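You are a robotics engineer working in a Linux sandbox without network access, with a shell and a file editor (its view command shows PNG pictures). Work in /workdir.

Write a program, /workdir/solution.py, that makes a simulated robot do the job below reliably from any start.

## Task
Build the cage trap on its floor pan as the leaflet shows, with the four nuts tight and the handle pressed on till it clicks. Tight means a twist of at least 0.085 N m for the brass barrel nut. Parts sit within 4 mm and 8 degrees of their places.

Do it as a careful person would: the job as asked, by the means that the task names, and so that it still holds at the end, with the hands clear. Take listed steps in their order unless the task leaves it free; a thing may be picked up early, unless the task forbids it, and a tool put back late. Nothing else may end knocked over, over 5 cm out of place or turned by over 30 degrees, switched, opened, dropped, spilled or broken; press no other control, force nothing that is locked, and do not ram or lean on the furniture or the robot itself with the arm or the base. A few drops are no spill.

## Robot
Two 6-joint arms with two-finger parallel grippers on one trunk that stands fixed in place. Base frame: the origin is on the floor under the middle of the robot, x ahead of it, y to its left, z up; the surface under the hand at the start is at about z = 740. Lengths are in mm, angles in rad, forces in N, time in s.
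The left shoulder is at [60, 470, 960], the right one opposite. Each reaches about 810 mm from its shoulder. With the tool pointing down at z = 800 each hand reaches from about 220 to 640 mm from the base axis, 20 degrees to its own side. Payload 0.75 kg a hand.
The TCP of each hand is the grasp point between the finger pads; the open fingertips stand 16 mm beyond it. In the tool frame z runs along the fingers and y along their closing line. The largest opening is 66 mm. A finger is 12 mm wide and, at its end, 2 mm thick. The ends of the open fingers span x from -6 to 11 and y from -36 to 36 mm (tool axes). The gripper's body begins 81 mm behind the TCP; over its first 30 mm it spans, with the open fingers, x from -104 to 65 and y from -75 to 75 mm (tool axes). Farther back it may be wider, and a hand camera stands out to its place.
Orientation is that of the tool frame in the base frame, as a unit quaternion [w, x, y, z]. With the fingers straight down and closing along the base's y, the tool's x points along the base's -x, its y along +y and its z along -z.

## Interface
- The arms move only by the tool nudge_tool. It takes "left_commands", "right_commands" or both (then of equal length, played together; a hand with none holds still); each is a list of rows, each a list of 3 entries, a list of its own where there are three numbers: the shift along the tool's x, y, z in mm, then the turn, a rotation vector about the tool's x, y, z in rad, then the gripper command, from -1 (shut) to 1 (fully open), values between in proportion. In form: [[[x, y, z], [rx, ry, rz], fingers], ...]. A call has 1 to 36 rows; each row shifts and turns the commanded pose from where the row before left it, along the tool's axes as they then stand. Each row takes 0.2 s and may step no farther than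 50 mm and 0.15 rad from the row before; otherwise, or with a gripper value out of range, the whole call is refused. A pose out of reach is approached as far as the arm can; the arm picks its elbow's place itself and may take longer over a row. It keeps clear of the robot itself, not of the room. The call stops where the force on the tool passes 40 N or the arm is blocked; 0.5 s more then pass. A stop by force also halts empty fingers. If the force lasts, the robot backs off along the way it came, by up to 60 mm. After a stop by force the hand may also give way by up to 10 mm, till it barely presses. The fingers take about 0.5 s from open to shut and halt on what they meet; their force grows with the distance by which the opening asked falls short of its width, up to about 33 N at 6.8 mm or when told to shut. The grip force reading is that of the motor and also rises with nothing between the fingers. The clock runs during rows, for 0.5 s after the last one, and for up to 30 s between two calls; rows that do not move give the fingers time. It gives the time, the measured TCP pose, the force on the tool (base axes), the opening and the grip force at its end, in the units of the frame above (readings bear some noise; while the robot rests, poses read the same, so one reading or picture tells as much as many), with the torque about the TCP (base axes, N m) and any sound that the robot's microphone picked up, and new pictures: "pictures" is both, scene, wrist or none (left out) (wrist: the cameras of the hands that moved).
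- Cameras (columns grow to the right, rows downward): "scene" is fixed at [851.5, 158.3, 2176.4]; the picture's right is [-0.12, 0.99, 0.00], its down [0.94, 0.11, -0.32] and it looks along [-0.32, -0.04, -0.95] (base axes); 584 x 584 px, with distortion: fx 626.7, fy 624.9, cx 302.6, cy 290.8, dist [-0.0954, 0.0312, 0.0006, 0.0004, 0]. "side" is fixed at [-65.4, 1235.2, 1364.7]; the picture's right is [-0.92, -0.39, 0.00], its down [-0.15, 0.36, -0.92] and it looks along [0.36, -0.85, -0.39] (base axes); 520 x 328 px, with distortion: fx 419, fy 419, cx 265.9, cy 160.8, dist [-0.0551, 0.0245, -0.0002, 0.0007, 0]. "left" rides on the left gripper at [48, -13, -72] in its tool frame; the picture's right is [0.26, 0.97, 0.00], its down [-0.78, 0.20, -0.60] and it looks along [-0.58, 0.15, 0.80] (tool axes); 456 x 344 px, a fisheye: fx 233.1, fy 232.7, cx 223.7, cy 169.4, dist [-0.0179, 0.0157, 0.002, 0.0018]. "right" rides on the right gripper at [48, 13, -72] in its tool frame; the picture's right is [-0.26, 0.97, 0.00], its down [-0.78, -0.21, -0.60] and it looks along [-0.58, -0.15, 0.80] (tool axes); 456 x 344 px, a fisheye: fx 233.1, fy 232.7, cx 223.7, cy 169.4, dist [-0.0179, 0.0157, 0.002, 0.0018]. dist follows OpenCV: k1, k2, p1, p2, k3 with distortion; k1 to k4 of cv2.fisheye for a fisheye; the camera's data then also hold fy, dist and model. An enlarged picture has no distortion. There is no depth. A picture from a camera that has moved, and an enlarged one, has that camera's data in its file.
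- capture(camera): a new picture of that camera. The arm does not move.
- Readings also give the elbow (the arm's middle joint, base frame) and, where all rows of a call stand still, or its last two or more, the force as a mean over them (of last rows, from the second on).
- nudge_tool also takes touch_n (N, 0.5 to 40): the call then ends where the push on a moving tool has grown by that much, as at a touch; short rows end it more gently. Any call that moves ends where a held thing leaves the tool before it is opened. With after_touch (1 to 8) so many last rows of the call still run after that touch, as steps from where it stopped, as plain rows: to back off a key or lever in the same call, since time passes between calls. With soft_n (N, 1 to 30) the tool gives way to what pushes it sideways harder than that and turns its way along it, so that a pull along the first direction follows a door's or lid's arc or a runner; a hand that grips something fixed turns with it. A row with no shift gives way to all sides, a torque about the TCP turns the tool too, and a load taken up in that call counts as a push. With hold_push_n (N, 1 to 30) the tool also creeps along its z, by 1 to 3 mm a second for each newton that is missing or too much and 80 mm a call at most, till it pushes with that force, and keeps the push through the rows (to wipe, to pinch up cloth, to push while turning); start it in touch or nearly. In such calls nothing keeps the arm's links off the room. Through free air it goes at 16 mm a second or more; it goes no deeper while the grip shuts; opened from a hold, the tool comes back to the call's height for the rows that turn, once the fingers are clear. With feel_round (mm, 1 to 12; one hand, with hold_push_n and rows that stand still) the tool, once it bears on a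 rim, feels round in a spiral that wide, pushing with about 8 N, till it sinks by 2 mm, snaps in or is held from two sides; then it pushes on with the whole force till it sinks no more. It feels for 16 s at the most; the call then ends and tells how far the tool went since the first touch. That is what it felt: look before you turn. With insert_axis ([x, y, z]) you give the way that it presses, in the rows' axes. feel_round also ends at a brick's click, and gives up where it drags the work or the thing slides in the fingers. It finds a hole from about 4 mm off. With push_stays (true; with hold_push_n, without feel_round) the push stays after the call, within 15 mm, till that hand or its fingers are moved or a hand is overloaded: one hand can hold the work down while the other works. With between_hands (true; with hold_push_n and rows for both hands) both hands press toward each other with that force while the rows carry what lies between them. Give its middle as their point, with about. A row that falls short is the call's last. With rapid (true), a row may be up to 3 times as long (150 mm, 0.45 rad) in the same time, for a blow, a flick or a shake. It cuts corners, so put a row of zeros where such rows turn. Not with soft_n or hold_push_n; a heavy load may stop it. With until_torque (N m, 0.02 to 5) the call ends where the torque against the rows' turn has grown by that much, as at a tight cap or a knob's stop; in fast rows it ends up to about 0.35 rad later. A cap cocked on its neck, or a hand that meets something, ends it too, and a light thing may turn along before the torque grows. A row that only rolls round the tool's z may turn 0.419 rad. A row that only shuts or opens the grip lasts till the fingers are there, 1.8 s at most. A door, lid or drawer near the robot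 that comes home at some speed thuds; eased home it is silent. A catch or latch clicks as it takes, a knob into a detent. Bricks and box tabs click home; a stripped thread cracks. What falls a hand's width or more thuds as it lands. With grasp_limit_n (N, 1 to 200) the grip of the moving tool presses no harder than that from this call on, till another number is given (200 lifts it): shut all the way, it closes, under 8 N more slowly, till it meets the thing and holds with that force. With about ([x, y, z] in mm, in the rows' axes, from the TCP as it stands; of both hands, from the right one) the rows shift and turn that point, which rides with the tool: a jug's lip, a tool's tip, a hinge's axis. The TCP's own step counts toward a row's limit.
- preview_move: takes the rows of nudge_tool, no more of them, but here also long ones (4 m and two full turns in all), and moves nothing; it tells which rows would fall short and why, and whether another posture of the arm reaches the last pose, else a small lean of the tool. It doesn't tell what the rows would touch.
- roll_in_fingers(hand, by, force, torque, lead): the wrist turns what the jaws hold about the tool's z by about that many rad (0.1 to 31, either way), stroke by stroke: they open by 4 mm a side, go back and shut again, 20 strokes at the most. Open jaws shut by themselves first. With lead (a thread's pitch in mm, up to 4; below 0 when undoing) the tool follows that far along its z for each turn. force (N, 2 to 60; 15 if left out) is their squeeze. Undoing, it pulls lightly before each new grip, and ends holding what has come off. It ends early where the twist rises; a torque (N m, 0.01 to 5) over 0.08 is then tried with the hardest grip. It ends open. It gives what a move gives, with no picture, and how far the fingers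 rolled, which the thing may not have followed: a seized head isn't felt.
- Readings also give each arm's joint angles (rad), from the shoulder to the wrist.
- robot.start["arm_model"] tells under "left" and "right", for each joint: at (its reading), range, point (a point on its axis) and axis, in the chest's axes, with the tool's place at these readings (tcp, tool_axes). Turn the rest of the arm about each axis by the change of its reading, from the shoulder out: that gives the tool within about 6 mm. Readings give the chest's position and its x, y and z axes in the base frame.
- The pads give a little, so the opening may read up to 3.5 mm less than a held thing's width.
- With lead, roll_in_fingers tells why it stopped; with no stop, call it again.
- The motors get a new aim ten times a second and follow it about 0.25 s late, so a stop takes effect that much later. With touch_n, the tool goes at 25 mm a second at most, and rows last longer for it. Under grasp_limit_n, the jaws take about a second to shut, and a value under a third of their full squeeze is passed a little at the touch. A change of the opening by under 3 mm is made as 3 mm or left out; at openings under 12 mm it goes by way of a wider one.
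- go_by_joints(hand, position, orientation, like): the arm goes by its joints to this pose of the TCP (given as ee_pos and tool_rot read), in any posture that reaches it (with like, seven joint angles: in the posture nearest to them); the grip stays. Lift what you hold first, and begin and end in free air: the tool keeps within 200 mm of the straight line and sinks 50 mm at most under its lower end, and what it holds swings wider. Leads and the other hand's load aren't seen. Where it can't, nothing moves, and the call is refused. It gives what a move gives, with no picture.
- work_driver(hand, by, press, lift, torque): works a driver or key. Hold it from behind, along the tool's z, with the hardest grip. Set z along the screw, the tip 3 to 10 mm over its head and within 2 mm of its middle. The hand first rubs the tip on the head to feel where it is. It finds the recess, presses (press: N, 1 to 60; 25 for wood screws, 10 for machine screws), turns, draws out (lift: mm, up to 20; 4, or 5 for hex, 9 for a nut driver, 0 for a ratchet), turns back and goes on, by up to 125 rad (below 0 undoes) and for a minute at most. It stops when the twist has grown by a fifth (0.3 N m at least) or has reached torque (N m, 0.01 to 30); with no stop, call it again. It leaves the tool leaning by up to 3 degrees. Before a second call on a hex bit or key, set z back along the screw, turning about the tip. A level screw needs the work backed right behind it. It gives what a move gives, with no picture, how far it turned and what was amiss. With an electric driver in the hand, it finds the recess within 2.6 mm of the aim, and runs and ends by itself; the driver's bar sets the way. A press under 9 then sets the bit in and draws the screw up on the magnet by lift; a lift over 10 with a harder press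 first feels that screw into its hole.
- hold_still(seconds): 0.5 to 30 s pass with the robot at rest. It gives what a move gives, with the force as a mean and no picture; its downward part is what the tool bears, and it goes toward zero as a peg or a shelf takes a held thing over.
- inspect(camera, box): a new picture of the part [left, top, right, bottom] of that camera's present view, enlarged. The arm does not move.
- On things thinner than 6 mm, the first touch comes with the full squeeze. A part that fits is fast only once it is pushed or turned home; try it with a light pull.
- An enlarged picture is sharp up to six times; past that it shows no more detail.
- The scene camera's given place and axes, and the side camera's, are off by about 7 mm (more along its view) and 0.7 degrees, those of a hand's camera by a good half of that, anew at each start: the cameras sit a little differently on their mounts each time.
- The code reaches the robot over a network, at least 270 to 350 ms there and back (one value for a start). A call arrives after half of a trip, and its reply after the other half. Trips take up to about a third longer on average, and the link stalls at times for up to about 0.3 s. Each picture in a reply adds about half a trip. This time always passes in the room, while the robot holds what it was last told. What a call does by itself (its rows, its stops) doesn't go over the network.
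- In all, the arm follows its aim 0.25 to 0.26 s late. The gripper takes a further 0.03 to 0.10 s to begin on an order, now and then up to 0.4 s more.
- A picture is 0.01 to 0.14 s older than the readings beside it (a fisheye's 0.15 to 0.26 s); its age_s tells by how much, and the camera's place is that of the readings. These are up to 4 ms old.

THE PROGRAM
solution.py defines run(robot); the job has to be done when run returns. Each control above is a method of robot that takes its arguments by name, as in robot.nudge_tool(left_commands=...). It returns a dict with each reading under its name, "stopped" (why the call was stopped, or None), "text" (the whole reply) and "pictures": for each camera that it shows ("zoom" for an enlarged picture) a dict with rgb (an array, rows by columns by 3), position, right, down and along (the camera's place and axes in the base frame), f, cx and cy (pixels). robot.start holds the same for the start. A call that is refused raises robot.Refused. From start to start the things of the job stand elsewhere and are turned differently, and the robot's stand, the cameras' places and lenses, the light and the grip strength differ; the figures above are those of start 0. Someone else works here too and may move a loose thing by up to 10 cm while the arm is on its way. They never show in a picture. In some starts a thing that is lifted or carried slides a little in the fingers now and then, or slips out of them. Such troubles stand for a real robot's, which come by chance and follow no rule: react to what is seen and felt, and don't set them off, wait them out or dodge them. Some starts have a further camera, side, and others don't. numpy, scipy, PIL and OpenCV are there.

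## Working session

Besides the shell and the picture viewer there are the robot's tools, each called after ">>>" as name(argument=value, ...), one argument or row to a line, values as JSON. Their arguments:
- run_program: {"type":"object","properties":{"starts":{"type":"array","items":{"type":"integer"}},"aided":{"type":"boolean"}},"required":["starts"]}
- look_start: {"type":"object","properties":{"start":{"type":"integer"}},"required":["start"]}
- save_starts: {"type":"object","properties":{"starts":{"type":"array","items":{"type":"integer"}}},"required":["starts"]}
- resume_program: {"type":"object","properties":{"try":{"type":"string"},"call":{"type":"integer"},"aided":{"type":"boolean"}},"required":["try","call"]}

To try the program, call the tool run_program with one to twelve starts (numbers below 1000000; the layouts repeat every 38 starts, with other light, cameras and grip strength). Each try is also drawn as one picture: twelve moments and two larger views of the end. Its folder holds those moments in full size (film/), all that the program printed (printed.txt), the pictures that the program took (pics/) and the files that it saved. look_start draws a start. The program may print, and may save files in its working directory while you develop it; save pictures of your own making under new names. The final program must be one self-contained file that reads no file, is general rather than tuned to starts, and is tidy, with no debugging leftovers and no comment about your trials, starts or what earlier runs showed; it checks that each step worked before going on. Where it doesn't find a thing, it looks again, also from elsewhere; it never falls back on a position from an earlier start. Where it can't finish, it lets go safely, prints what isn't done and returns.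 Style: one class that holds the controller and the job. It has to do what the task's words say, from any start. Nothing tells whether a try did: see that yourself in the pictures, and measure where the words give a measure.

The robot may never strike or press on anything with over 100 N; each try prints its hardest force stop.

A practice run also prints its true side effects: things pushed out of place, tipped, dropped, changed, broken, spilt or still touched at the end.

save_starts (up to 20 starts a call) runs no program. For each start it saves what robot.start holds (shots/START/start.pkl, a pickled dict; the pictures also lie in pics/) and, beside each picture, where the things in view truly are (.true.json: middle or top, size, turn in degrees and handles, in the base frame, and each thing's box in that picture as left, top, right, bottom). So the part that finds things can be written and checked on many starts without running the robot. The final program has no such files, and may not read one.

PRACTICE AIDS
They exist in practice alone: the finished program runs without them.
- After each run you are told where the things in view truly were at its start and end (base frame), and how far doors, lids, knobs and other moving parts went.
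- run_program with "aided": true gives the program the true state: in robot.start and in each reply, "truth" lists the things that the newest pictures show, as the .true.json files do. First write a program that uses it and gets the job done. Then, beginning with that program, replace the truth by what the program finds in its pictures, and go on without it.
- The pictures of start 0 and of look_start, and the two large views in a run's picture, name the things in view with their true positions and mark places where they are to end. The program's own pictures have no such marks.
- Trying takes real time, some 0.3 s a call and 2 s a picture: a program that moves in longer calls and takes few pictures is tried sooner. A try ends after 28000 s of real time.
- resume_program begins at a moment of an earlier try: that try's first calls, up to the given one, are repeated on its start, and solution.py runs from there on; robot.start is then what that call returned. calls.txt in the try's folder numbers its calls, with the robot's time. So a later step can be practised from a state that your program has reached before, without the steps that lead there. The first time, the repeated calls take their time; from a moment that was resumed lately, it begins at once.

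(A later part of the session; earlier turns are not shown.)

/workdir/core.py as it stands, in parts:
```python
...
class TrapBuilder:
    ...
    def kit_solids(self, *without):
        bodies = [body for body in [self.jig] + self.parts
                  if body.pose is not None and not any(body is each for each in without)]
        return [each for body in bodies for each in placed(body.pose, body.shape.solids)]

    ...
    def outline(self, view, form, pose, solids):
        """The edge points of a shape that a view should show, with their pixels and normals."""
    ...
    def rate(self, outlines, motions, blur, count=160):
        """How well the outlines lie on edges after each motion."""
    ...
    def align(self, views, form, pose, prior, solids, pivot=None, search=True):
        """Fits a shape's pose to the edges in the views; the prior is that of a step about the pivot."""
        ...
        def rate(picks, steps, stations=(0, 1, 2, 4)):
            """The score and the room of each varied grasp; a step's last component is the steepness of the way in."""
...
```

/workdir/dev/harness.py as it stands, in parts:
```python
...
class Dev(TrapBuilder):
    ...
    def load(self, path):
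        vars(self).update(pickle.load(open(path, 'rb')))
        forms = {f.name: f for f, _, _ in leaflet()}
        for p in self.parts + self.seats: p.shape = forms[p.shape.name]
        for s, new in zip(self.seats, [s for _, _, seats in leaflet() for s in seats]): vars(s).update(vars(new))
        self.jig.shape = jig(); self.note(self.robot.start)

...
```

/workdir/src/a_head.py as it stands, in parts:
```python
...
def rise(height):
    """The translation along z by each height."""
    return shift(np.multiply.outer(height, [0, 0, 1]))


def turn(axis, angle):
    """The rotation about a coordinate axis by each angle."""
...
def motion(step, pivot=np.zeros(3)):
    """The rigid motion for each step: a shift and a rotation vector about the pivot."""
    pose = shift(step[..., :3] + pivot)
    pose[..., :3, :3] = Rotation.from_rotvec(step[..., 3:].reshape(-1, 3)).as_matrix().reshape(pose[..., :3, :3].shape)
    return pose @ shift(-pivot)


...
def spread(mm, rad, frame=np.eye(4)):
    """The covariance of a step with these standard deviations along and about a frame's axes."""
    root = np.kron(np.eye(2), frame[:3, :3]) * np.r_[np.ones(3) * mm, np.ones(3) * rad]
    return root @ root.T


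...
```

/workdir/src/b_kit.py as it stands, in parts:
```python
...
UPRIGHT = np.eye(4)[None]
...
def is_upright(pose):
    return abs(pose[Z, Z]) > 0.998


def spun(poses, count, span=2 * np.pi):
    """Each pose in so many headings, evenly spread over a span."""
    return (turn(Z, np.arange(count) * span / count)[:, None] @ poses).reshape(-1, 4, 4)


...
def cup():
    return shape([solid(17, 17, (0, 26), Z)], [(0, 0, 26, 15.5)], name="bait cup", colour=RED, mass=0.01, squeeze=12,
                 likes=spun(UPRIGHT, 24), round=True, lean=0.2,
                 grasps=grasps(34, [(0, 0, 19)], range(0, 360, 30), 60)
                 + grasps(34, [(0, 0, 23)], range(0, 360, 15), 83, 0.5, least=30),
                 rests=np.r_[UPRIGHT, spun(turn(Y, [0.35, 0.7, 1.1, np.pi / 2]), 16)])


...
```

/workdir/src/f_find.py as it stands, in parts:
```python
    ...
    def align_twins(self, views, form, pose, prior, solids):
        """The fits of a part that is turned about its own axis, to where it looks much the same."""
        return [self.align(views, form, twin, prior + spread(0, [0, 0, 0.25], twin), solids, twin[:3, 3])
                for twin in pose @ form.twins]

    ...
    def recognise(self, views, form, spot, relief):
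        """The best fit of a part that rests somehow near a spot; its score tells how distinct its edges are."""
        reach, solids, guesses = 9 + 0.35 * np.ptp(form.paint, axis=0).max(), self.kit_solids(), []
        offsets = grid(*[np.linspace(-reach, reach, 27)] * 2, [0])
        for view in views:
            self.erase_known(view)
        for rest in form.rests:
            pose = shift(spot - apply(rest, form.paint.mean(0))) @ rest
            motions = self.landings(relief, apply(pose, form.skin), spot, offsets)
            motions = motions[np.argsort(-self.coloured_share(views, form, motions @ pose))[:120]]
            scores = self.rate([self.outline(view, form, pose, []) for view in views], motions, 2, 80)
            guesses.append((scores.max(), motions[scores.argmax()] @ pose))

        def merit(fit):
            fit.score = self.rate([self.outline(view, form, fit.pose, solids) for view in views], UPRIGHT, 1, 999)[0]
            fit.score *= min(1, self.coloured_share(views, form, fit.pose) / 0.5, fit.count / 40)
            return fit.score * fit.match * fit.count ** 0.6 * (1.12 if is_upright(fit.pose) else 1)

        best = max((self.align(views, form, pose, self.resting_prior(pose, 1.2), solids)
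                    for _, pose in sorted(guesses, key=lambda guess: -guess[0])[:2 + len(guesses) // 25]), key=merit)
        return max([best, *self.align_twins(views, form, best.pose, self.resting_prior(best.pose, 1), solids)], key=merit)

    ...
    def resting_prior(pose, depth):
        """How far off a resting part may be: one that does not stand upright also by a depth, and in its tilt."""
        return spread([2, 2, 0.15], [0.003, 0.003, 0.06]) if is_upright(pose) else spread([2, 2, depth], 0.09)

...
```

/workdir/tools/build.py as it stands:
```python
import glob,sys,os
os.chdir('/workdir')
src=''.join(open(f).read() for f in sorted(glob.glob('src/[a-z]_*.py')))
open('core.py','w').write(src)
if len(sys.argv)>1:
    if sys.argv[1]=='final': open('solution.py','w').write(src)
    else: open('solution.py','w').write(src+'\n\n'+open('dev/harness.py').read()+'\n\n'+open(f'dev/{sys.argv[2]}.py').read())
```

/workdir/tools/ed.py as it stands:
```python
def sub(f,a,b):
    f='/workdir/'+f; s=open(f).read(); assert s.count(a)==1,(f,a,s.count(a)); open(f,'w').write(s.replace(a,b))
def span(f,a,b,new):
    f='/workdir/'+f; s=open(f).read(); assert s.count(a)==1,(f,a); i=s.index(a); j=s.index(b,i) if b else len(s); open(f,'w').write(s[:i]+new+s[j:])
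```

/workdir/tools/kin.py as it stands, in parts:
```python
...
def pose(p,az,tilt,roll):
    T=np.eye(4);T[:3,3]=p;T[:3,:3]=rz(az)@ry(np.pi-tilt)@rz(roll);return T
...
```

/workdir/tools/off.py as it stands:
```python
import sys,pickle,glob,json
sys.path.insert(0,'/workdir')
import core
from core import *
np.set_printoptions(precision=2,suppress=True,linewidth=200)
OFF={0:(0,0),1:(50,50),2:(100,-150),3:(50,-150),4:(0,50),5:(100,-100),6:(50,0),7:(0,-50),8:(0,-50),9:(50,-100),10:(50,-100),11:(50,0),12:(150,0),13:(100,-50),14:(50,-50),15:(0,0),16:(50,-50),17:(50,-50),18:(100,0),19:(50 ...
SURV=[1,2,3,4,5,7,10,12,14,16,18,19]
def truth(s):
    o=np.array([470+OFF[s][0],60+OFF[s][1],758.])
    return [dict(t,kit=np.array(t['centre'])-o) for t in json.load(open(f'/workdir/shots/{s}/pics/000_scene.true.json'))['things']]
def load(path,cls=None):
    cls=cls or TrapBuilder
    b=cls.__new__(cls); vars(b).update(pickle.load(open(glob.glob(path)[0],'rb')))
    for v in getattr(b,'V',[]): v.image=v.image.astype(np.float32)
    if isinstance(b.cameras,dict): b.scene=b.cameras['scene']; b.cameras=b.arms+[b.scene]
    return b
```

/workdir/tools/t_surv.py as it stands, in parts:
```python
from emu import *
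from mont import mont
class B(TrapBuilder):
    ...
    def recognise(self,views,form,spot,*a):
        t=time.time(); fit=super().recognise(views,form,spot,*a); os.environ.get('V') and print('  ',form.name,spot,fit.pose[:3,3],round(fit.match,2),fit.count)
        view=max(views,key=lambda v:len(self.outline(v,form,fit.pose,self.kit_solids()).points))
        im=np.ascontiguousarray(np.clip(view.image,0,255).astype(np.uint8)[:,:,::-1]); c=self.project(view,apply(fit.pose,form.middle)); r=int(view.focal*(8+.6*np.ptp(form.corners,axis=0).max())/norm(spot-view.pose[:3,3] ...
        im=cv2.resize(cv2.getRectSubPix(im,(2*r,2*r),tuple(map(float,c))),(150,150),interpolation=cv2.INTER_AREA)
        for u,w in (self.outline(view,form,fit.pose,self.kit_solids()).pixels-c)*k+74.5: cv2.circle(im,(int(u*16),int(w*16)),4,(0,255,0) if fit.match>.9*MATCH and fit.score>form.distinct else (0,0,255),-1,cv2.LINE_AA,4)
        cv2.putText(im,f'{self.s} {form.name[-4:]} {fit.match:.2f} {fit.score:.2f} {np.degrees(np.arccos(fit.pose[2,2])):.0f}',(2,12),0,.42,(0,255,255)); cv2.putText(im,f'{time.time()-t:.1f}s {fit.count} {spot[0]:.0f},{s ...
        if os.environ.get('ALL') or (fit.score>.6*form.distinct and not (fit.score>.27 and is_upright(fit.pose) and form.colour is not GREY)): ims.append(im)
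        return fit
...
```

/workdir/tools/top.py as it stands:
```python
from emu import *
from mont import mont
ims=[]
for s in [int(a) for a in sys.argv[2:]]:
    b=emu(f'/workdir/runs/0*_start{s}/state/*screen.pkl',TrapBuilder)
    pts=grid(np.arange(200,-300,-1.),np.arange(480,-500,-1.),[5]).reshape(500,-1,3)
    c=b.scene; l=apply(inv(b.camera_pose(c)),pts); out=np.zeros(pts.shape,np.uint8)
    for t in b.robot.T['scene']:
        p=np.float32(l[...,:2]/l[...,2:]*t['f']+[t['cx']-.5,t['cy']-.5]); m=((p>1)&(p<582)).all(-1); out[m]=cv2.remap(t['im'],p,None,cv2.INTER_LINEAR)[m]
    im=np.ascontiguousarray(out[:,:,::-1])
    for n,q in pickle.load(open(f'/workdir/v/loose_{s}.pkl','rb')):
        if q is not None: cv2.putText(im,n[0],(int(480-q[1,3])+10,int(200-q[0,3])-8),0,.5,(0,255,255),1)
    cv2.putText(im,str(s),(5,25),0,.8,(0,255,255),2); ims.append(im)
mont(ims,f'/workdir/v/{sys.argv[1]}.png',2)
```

View /workdir/v/d.png

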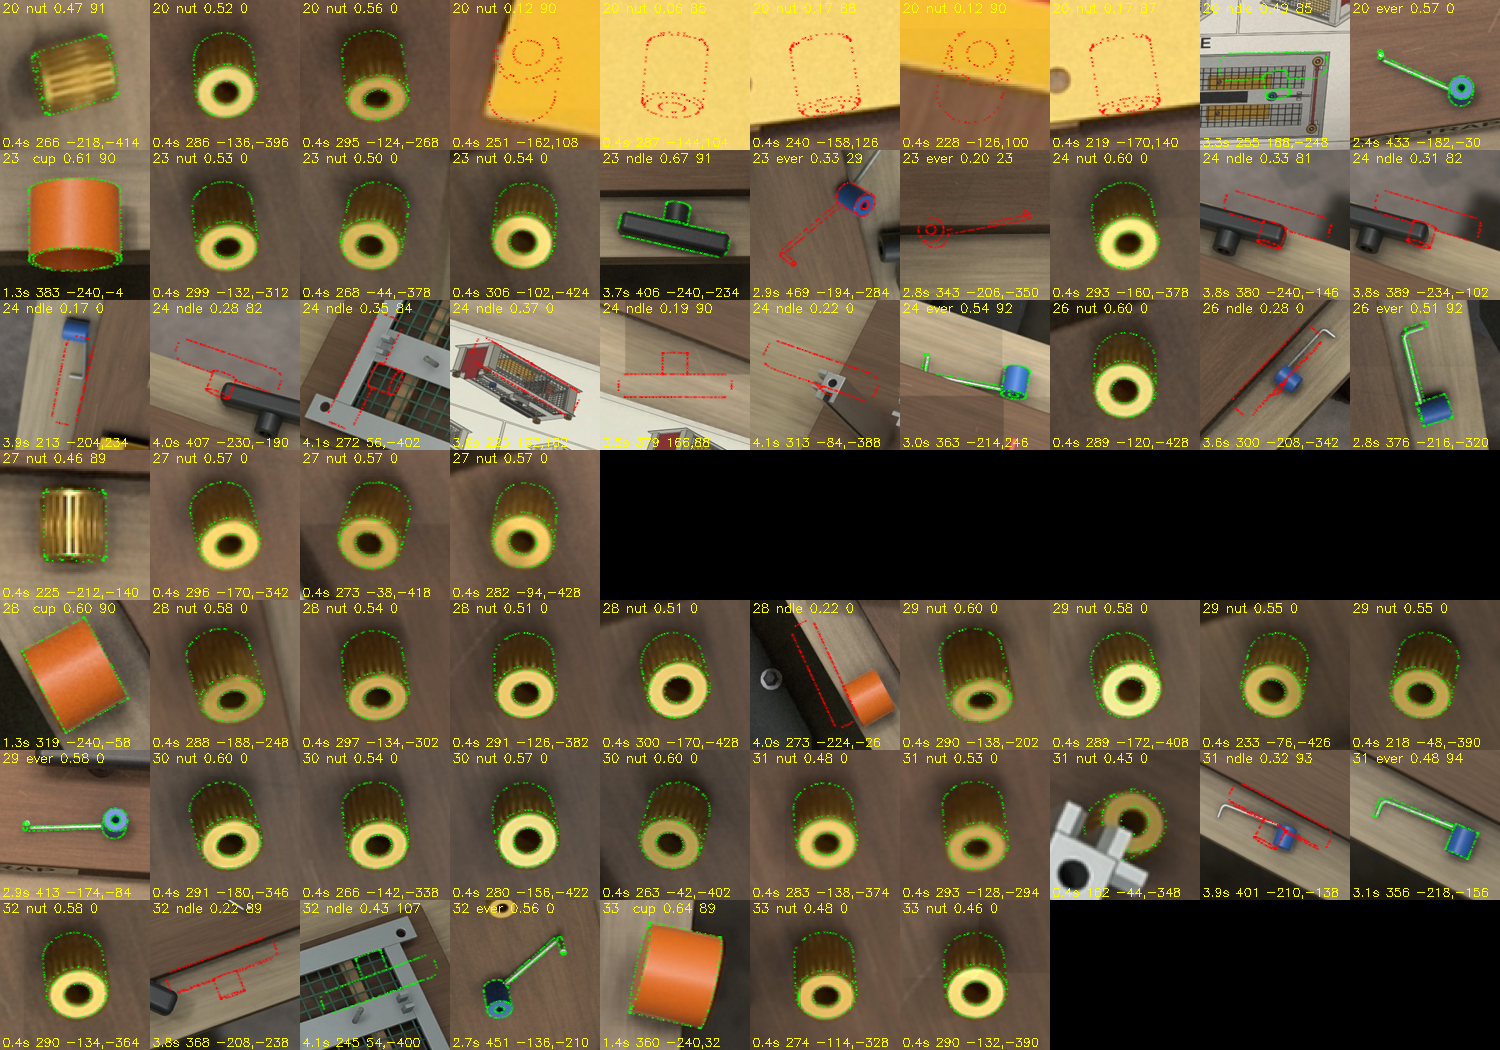

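```bash
sleep 45; cat /tmp/a.txt /tmp/b.txt
```

```text
20 121.1 pics 75 missing ['corner post']
     cup[-189, 319, 0] nut[-226, -414, -12]* nut[-123, -268, 0] nut[-136, -394, -1] nut[-171, -272, -1] ndle[-195, -219, -1] ever[-183, -30, 0]
23 121.2 pics 60 missing ['corner post']
     cup[-227, 2, -2]* nut[-138, -27, 0] nut[-132, -314, 0] nut[-45, -377, 0] nut[-102, -423, 0] ndle[-209, -223, -10]* ever[-195, -284, 2]*
24 129.0 pics 60 missing ['corner post']
     cup[-79, -161, 1] nut[-159, -275, 1] nut[-130, -356, 1] nut[-160, -380, 1] nut[-100, -72, 1] ndle[-253, -149, -8]* ever[-206, 246, -10]*
25 125.0 pics 60 missing ['corner post']
28 118.9 pics 60 missing ['corner post']
     cup[-215, -60, -2]* nut[-134, -302, 0] nut[-188, -249, 0] nut[-127, -380, 0] nut[-170, -427, 0] ndle[-195, 19, 0] ever[104, 9, 0]
29 122.5 pics 60 missing ['corner post']
     cup[105, 49, 0] nut[-139, -203, 0] nut[-172, -406, 0] nut[-77, -426, 0] nut[-49, -392, 0] ndle[-136, -75, 0] ever[-174, -84, 0]
30 127.9 pics 60 missing ['corner post']
     cup[112, -65, 0] nut[-180, -345, 0] nut[-144, -339, 0] nut[-156, -420, 0] nut[-43, -401, 0] ndle[-180, -214, 0] ever[-132, 20, 0]
31 124.2 pics 60 missing ['corner post']
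```

```bash
tail -n 5 /tmp/a.txt /tmp/b.txt
```

```text
==> /tmp/a.txt <==
     cup[-67, -159, 2] nut[-190, -428, 0] nut[-136, -295, 0] nut[-113, -406, 0] nut[-39, -393, 0] ndle[-137, -20, 0] ever[-192, -80, 0]
26 149.9 pics 60 missing ['corner post']
     cup[97, -1, 0] nut[-180, -165, 0] nut[-149, -371, 0] nut[-121, -428, 0] nut[-158, -412, 0] ndle[-114, -146, 0] ever[-209, -320, -11]*
27 156.9 pics 60 missing ['corner post']
     cup[-161, 40, 0] nut[-219, -141, -14]* nut[-169, -343, 0] nut[-38, -417, 0] nut[-93, -426, 0] ndle[-145, -135, 0] ever[-165, -16, 0]

==> /tmp/b.txt <==
     cup[-122, 44, 1] nut[-137, -374, 0] nut[-128, -295, 0] nut[-124, -137, 0] nut[-47, -348, 0] ndle[-132, -438, 0] ever[-211, -155, -10]*
32 150.0 pics 60 missing ['corner post']
     cup[-144, 25, 1] nut[-154, -284, 0] nut[-196, -44, 0] nut[-135, -366, 0] nut[-153, -415, 0] ndle[-198, -132, 1] ever[-136, -210, 0]
33 157.3 pics 60 missing ['corner post']
     cup[-226, 28, -1]* nut[-193, -140, 0] nut[-131, -389, 0] nut[-113, -327, 0] nut[-49, -308, 0] ndle[-120, -143, 0] ever[-145, -25, 0]
```

View /workdir/v/d.png

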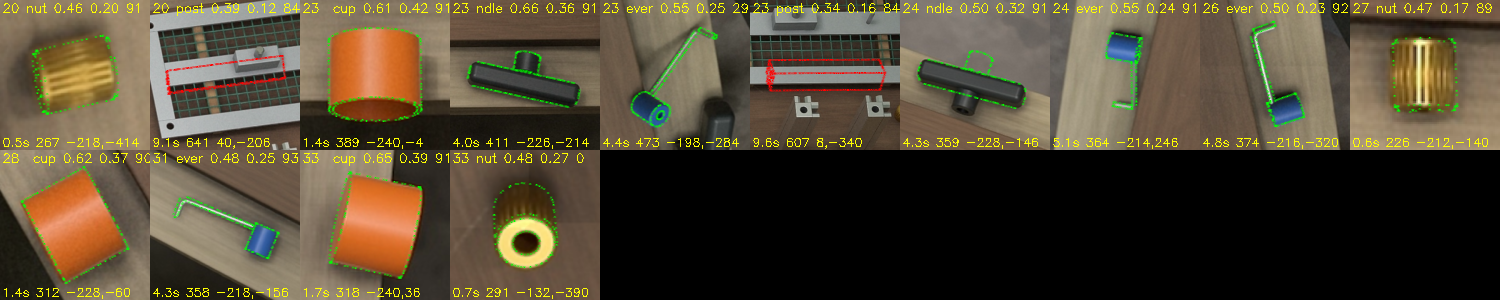

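```bash
cd /workdir && python3 - <<'E'
import sys; sys.path.insert(0,'tools')
from ed import *
f='src/f_find.py'
sub(f,'''        return max([best, *self.align_twins(''','''        if not is_upright(best.pose):
            flipped = best.pose @ motion(np.pi * np.eye(6)[3 + Y], form.solids[0].pose[:3, 3])
            best = max(best, self.align(views, form, flipped, self.resting_prior(flipped, 1), solids), key=merit)
        return max([best, *self.align_twins(''')
sub('src/b_kit.py','likes=spun(UPRIGHT, 24), round=True, lean=0.2,','likes=spun(UPRIGHT, 24), twins=np.array([np.eye(4), rise(26) @ turn(Y, np.pi)]), round=True, lean=0.2,')
sub('tools/t_surv.py',"        t=time.time(); fit=super().recognise(views,form,spot,*a);","""        t=time.time(); fit=super().recognise(views,form,spot,*a)
        if form.name=='bait cup': print('  cup twins',[(round(f.match,2),f.count,self.rate([self.outline(v, form, f.pose, self.kit_solids()) for v in views], UPRIGHT, 1, 999).round(3)) for f in self.align_twins(views,form,fit.pose,spread(1,.02),self.kit_solids())])
        0;""")
E
python3 tools/build.py; export OMP_NUM_THREADS=1; export FORGET="corner post"; (python3 tools/t_surv.py a 20 23 24  > /tmp/a.txt 2>&1 & FORGET="corner post,roof,bait guard" python3 tools/t_surv.py b 28 33 > /tmp/b.txt 2>&1; wait); cat /tmp/a.txt /tmp/b.txt; python3 tools/vs.py
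```

```text
  cup twins [(np.float64(0.72), 552, array([0.39])), (np.float64(0.69), 386, array([0.41]))]
20 170.7 pics 75 missing ['corner post']
     cup[-190, 319, 0] nut[-210, -416, -12]* nut[-123, -268, 0] nut[-136, -395, 0] nut[-171, -272, -1] ndle[-195, -219, -1] ever[-183, -30, 0]
  cup twins [(np.float64(0.6), 389, array([0.42])), (np.float64(0.6), 380, array([0.4]))]
23 149.0 pics 60 missing ['corner post']
     cup[-227, 2, -2]* nut[-138, -27, 0] nut[-132, -314, 0] nut[-45, -377, 0] nut[-102, -423, 0] ndle[-209, -223, -10]* ever[-195, -283, 2]*
  cup twins [(np.float64(0.62), 420, array([0.35])), (np.float64(0.61), 317, array([0.37]))]
24 155.7 pics 60 missing ['corner post']
     cup[-79, -162, 1] nut[-159, -275, 1] nut[-130, -356, 0] nut[-160, -380, 1] nut[-100, -72, 0] ndle[-209, -146, -8]* ever[-206, 246, -10]*
  cup twins [(np.float64(0.62), 324, array([0.36])), (np.float64(0.59), 335, array([0.36]))]
28 82.7 pics 66 missing ['bait guard']
     cup[-215, -60, -2]* nut[-134, -302, 0] nut[-188, -249, 0] nut[-127, -380, 0] nut[-170, -427, 0] ndle[-195, 19, 0] ever[104, 9, 0]
  cup twins [(np.float64(0.65), 340, array([0.39])), (np.float64(0.65), 318, array([0.4]))]
33 100.1 pics 69 missing ['bait guard']
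     cup[-252, 30, -2]* nut[-193, -140, 0] nut[-131, -389, 0] nut[-113, -327, 0] nut[-49, -308, 0] ndle[-120, -143, 0] ever[-145, -25, 0]
```

View /workdir/v/d.png

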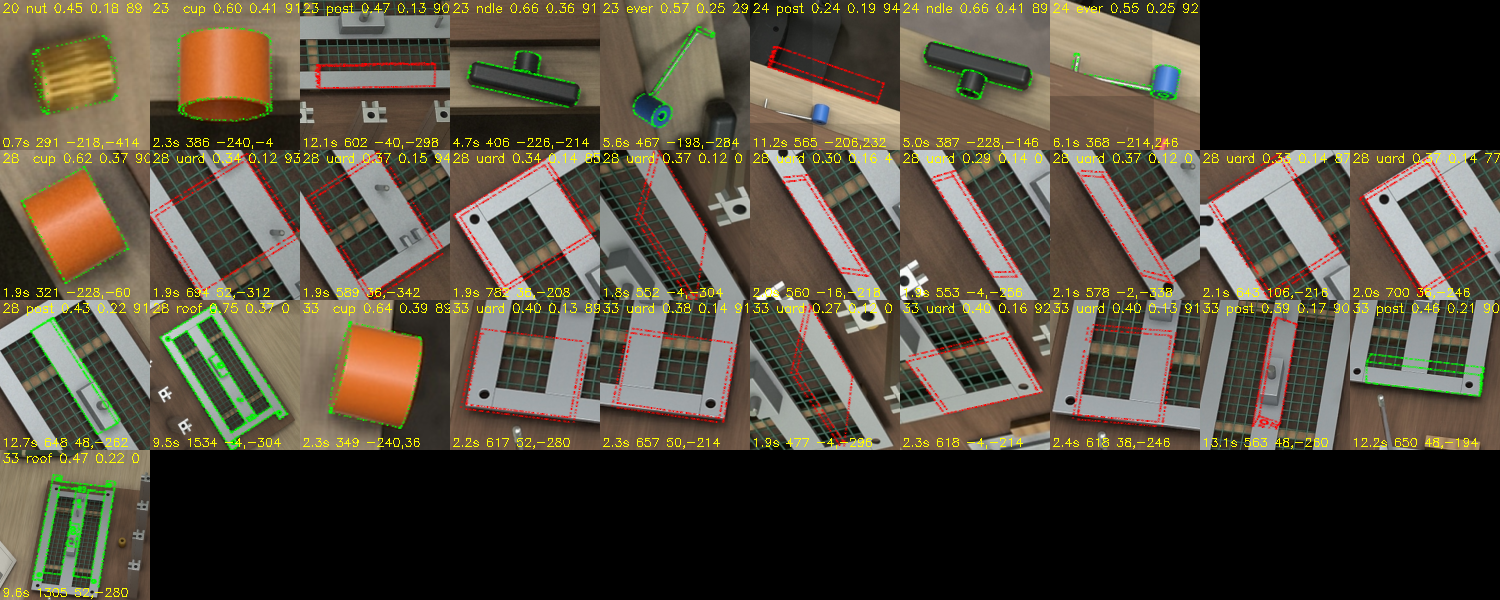

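```bash
cd /workdir && python3 - <<'E'
import sys; sys.path.insert(0,'tools')
from ed import *
f='src/f_find.py'
sub(f,'''            return fit.score * fit.match * fit.count ** 0.6 * (1.12 if is_upright(fit.pose) else 1)
''','''            toppled_outward = np.sign(spot[X]) * fit.pose[X, Z]
            return fit.score * fit.match * fit.count ** 0.6 * (1 + 0.12 * is_upright(fit.pose) + 0.05 * toppled_outward)
''')
E
python3 tools/build.py; cat tools/mock.py; OMP_NUM_THREADS=1 python3 tools/t_surv.py a 33
```

```text
"""Kinematic mock: planner, routing and reach on given layouts (no physics, no pictures)."""
from off import *
import time,traceback,os
VERB=os.environ.get('V')
class Robot:
    class Refused(Exception): pass
    def __init__(s):
        s.q={'left':np.array([.8,-.25,1.85,0,1.5,0]),'right':np.array([-.8,-.25,1.85,0,1.5,0])}; s.cmd={k:chain(v)[-1] for k,v in s.q.items()}; s.open={'left':66,'right':66}; s.t=0; s.n=0; s.width=0; s.pics=0
        s.start=s.reply(); s.start['pictures']={k:dict(position=[0,0,0],right=[1,0,0],down=[0,1,0],along=[0,0,1]) for k in('scene','left','right')}
    def reply(s):
        r=dict(stopped=None,heard='snap',t=s.t)
        for k,q in s.q.items():
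            sd=1 if k=='left' else -1; T=shift([60,470*sd,960])@chain(q)[-1]
            r[k+'_ee_pos']=T[:3,3]; r[k+'_tool_rot']=np.roll(Rotation.from_matrix(T[:3,:3]).as_quat(),1); r[k+'_joint angles']=np.insert(q*[-sd,1,1,-sd,1,-sd],2,0); r[k+'_opening']=s.open[k]
            r[k+'_ft_force']=r[k+'_wrist_torque']=[0,0,0]; r[k+'_finger_force']=30
        return r
    def nudge_tool(s,left_commands=None,right_commands=None,rapid=False,**kw):
        for k,rows in(('left',left_commands),('right',right_commands)):
            for d,w,g in rows or []:
                assert norm(d)<=50*(1+2*rapid) and norm(w)<=.15*(1+2*rapid) and abs(g)<=1 and len(rows)<=36,(d,w,g)
                s.cmd[k]=s.cmd[k]@motion(np.r_[d,w]); c=unchain(s.cmd[k]); tq=gravity_torque(c,0.02); c=c+SAG*tq; f=STICTION+STICTION_GAIN*abs(tq)
                assert abs(c-s.q[k]).max()<1.0,(c,s.q[k])
                s.q[k]=np.clip(s.q[k],c-f,c+f); o=max((g+1)*33,s.width-1) if g>-1 or s.open[k]>s.width else s.open[k]
                if g==-1 and 'grasp_limit_n' not in kw: o=s.open[k]
                s.t+=.2+.4*(o!=s.open[k] and not any(d)); s.open[k]=o
        s.t+=.85; s.n+=1; return s.reply()
class B(TrapBuilder):
    def observe(self,part,cams,*a): self.robot.pics+=len(cams); self.robot.t+=.5*len(cams); return True
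    def shut(self,arm,width,sq): self.robot.width=width; super().shut(arm,width,sq)
    def survey(self): raise RuntimeError('survey')
    def track_jig(self,*a): pass
    def draw_board(self): self.trace+=' DRAW'; super().draw_board(); self.trace+='%.0f'%self.board_start[0,3]
    def synchronise(self,arm,q): pass
    def next_move(self,seat):
        if seat is not getattr(self,'cur',None):
            self.trace+=', ' if getattr(self,'cur',None) and self.cur.shape is seat.shape else ' |'+seat.shape.name.split()[-1][:4]; self.cur=seat
        t=time.process_time(); m=super().next_move(seat); self.tplan+=time.process_time()-t; part=m.part
        self.trace+=f" {m.arm.name[0].upper()}{'' if m.place.seat else 'air' if m.place.aloft else 'down'}{m.place.drop or ''}{'~%.2f/%.1f'%(norm(between(m.hold.pose,m.hold.approach.pose)[3:]),m.hold.approach.room) if m.hold.approach else ''}"+('' if part.shape is seat.shape else f'[{part.shape.name}]')
        if VERB: print('   plan',part.shape.name,m.arm.name,'cost %.1f'%m.cost,'cpu %.1f'%(time.process_time()-t),'pinch',apply(m.hold.pose,PINCH),'z',(part.pose@m.hold.pose)[:3,2],'->',m.place.pose[:3,3],(m.place.pose@m.hold.pose)[:3,2],self.solve(m.arm,m.place.pose@m.hold.pose))
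        return m
    def route(self,*a,**k):
        t=time.process_time(); r=super().route(*a,**k); self.troute+=time.process_time()-t; return r
    tplan=troute=0
    def tighten(self,part,rod):
        part.pose=rise(NUT_SEAT+8-apply(part.pose,part.shape.middle)[2])@part.pose; super().tighten(part,rod)
    flip=True
    def wring(self,*a): super().wring(*a); return True
    def best_stroke(self,seat):
        r=super().best_stroke(seat)
        if not r or sys._getframe(1).f_code.co_name!="tighten": return r
        self.trace+=f" ({r[0].name[0]}{np.ptp(r[2]):.1f}/{np.degrees(np.arccos(-r[1].pose[2,2])):.0f})"; return r
    def recover(self):
        e=f' ERR[{sys.exc_info()[1]}]'.replace('there is no way to bring the ','no way ').replace(' to its place','')
        if 'no way' in e and not self.trace.rstrip('+').endswith(e) and os.environ.get('WHY'): why(self,next(s for s in self.seats if not s.done))
        self.trace+='+' if self.trace.rstrip('+').endswith(e) else e
        if VERB: traceback.print_exc()
        if os.environ.get('DUMP'):
            tb=sys.exc_info()[2]
            while tb.tb_next: tb=tb.tb_next
            pickle.dump((self,{k:v for k,v in tb.tb_frame.f_locals.items() if isinstance(v,(np.ndarray,Record,float,int))}),open(os.environ['DUMP'],'wb')); sys.exit()
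        super().recover()
def room(b,arm,form,place,hold,play,solids):
    solids=solids+placed(place.pose,form.solids)
    q=b.solve(arm,b.stations(place.pose@hold.pose,b.lift(place),hold.steep)); pts,g=b.hand_points(arm,hold.width+play); out=[]
    for i,qq in enumerate(q):
        P=apply(b.tool(arm,qq),pts); d=distance(solids,P)-g; k=d.argmin(); out.append((round(float(d[k]),1),i,pts[k],P[k]))
    return round(float(min(b.clearance(arm,q,solids,hold.width+play,limit=1).min(),100*b.leeway(q).min())),1),min(out,key=lambda o:o[0]),round(float(b.leeway(q).min()),2)
def why(b,seat):
    form=seat.shape; part=b.spares(form)[0]; solids=b.kit_solids(part)+b.scenery
    print('WHY',form.name,part.pose[:3,3],'z',part.pose[:3,2],'y',part.pose[:3,1])
    for pl,lean in((part,LEAN),(b.goals(seat)[len(form.drops)-1],form.lean)):
        e=b.efforts(form,[pl],form.grasps,lean); rs=[(room(b,b.arms[a],form,pl,form.grasps[g],7,solids),int(a),(pl.pose@form.grasps[g].pose)[:3,2],apply(form.grasps[g].pose,PINCH)) for a,_,g in ranked(e)]
        print('   reachable',len(rs),'min shortfall',[shortfall(inv(a.base)@pl.pose@np.array([g.pose for g in form.grasps])).min().round() for a in b.arms])
        for r in sorted(rs,key=lambda r:-r[0][0])[:2]: print('     ',r)
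def loose_for(s,b,rng):
    L=pickle.load(open('/workdir/v/loose2.pkl','rb'))
    if s in (1,2,4,7,10,14,16,19): return L[s]
    out=[]
    if s<20:
        for t in truth(s):
            for n in('nut','bait cup'):
                if t['name'].endswith(n): out.append((n,shift([*t['kit'][:2],float(ground(t['kit']))])))
    return out
def trial(s,off=None):
    rng=np.random.default_rng(s); r=Robot(); b=B(r); dx,dy=off or OFF[s%20]; to_kit=shift([-470.-dx,-60-dy,-758]); b.scenery=ROOM+placed(to_kit,STAND); b.trace=''
    st=load('/workdir/runs/014_start1/state/*cal.pkl')
    for a,o in zip(b.arms,st.arms):
        a.base=to_kit@a.nominal_base@motion(rng.normal(0,[6,6,6,.005,.005,.005])); a.zero=rng.normal(0,[.015,.008,.01,.045,.03,.05]); a.mount=o.nominal_mount
    L=loose_for(s,b,rng)
    for p in b.parts:
        k=next((k for k,(n,_) in enumerate(L) if n==p.shape.name),None)
        if p.pose is None and k is not None: p.pose=L.pop(k)[1]
    for p in b.parts:
        while p.pose is None:
            far=rng.random()<.2 and p.shape.name!='nut'
            xy=[rng.uniform(85,150),rng.uniform(-150,150)] if far else [rng.uniform(-225,-30),rng.uniform(-430,60)]
            rests=p.shape.rests; edge=ground(np.array(xy))<0
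            R=turn(Z,rng.uniform(0,7))@(np.eye(4) if not edge or rng.random()<.4 else turn(Y,rng.choice([-1,1])*np.pi/2) if p.shape.name!='bait cup' else np.eye(4))
            T=shift([*xy,0])@R@shift(-p.shape.paint.mean(0)); P=apply(T,p.shape.skin)
            if len(set(ground(apply(T,p.shape.paint))))>1: continue
            T=rise((ground(P)-P[:,2]).max())@T
            if apply(T,p.shape.skin)[:,2].min()<ground(np.array(xy))+1 and distance(b.kit_solids()[1:]+ROOM[1:],apply(T,p.shape.skin)).min()>14: p.pose=T
    t0=time.time(); ok=True
    for a in b.arms: b.note(r.reply()); a.command=a.joints; b.park(a)
    while True:
        try: b.assemble(); break
        except RuntimeError as e:
            ok=False; b.trace+=f' FAIL[{e}]'; seat=next(s for s in b.seats if not s.done)
            p=seat.part or next((a.held for a in b.arms if a.held),None) or b.spares(seat.shape)[0]; p.pose=seat.pose; seat.part=p; seat.done=True
            for a in b.arms: a.held=None; b.loosen(a,66)
    print(s,(dx,dy),'OK' if ok else 'FAILED',f'sim {r.t:.0f} calls {r.n} pics {r.pics} cpu {time.time()-t0:.0f} plan {b.tplan:.0f} route {b.troute:.0f}',b.trace,flush=True)
if __name__=='__main__':
    for a in sys.argv[1:]:
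        v=[int(x) for x in a.split(',')]; trial(v[0],v[1:] or None)
  cup twins [(np.float64(0.66), 306, array([0.39])), (np.float64(0.63), 348, array([0.36]))]
33 28.2 pics 30 missing []
     cup[-226, 28, -1]* nut[-193, -140, 0] nut[-131, -389, 0] nut[-113, -327, 0] nut[-49, -308, 0] ndle[-120, -143, 0] ever[-145, -25, 0]
```

```bash
cd /workdir && python3 - <<'E'
import sys; sys.path.insert(0,'tools')
from ed import *
sub('tools/mock.py',"from off import *","from emu import *")
sub('tools/mock.py',"    if s in (1,2,4,7,10,14,16,19): return L[s]","    if s in (1,2,4,7,10,14,16,19): return L[s]\n    if os.path.exists(f'/workdir/v/loose_{s}.pkl'): return pickle.load(open(f'/workdir/v/loose_{s}.pkl','rb'))")
sub('tools/mock.py',"off or OFF[s%20]","off or OFF.get(s) or OFF[s%20]")
E
cd tools; export OMP_NUM_THREADS=1; (timeout -s INT 540 python3 mock.py 20 23 24 26 25 27 > /tmp/a.txt 2>&1 & timeout -s INT 540 python3 mock.py 28 30 31 33 29 32 > /tmp/b.txt 2>&1; wait); cat /tmp/a.txt /tmp/b.txt | cut -c1-700
```

```text
20 (50, -50) OK sim 922 calls 407 pics 132 cpu 19 plan 12 route 3  |trea L3 |cup L |guar L |post Rdown L,  R,  R,  R |pane L16,  L |pane L |roof R |nut Rdown2 L (l2.1/30),  R (r2.1/38),  R (l5.2/0),  R (r5.2/0) |hand R3.0 |leve R |shut Lair R
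23 (50, 0) OK sim 969 calls 440 pics 144 cpu 21 plan 14 route 3  |trea L |cup Rdown2 L |guar L |post Rdown L,  R,  Rdown L,  R |pane L,  L |pane L |roof Rair L |nut L (l2.1/8),  R (r1.7/38),  R (l5.2/0),  R (r5.6/0) |hand Rair L3.0 |leve Rdown R |shut L
24 (50, -150) OK sim 941 calls 414 pics 133 cpu 17 plan 10 route 3  |trea R |cup R |guar L |post Rdown L,  R,  R,  R |pane Lair R,  L |pane L |roof R |nut R (l1.6/45),  R (r5.2/0),  R (l2.2/15),  R (r5.2/0) |hand Rair L3.0 |leve Lair R |shut Lair R
26 (100, 0) OK sim 1033 calls 452 pics 151 cpu 35 plan 22 route 5  |trea L3 |cup Ldown~0.06/0.0 L |guar L |post Rdown L,  Rdown R,  Rdown L,  R |pane L25,  L |pane L |roof Rair L |nut L (l1.6/23),  R (r1.4/45),  Rdown L (l5.2/0),  R (r2.0/23) |hand L3.0 |leve Rair~0.10/-1.7 L |shut Lair R
25 (50, -50) OK sim 965 calls 421 pics 137 cpu 20 plan 13 route 3  |trea L3 |cup Rdown R |guar L |post Rdown L,  R,  R,  R |pane L8,  L |pane L |roof R |nut Rdown L (l2.0/23),  R (r2.1/30),  R (l5.2/0),  R (r5.6/0) |hand L3.0 |leve R |shut Lair R
27 (100, -50) OK sim 1030 calls 454 pics 149 cpu 38 plan 23 route 3  |trea L3 |cup L |guar L |post Rdown L,  Rdown R,  Rdown L,  R |pane L25,  L |pane L |roof Rair L |nut Rdown2~0.03/0.0 L (l1.7/38),  R (r1.6/45),  R (l5.2/0),  R (r2.4/15) |hand Rdown L3.0 |leve R |shut Lair R
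28 (50, -150) OK sim 989 calls 432 pics 139 cpu 16 plan 9 route 3  |trea R |cup Rdown2 R |guar L |post Rdown[lever] Rdown L,  R,  R,  R |pane Lair R,  L |pane L |roof R |nut R (l1.4/45),  R (r5.2/0),  R (l2.2/23),  R (r5.2/0) |hand R3.0 |leve R |shut Lair R
30 (0, -50) OK sim 929 calls 408 pics 132 cpu 22 plan 15 route 3  |trea L |cup L |guar L |post Rdown L,  R,  R,  R |pane L,  L |pane L |roof R |nut R (l5.2/0),  R (r2.7/8),  R (l5.2/0),  R (r5.2/0) |hand R3.0 |leve Ldown R |shut Lair R
31 (50, -50) OK sim 935 calls 416 pics 137 cpu 20 plan 12 route 4  |trea L6 |cup R |guar L |post Rdown L,  R,  R,  R |pane L8,  L |pane L |roof R |nut L (l2.1/30),  R (r2.0/30),  R (l5.2/0),  R (r4.8/0) |hand Rdown L3.0 |leve Rdown2 R |shut Lair R
33 (50, -100) OK sim 931 calls 413 pics 134 cpu 16 plan 9 route 3  |trea L3 |cup Rdown2 R |guar L |post Rdown L,  R,  R,  R |pane Lair R,  L |pane L |roof R |nut L (l1.8/30),  R (r2.2/15),  R (l5.2/0),  R (r5.2/0) |hand R3.0 |leve R |shut Lair R
29 (0, -50) OK sim 905 calls 404 pics 132 cpu 17 plan 10 route 3  |trea L |cup L |guar L |post Rdown[handle] Rdown L,  R,  R,  R |pane L,  L |pane L |roof R |nut L (l5.2/0),  R (r1.9/15),  R (l5.2/0),  R (r5.2/0) |hand R3.0 |leve R |shut Lair R
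32 (50, -50) OK sim 897 calls 404 pics 132 cpu 19 plan 11 route 4  |trea L3 |cup L |guar L |post Rdown L,  R,  R,  R |pane L8,  L |pane L |roof R |nut L (l2.0/23),  R (r2.1/30),  R (l5.2/0),  R (r5.6/0) |hand Rdown L3.0 |leve R |shut Lair R
```

```bash
cd /workdir && python3 tools/build.py dev job
```

```text
(no output)
```

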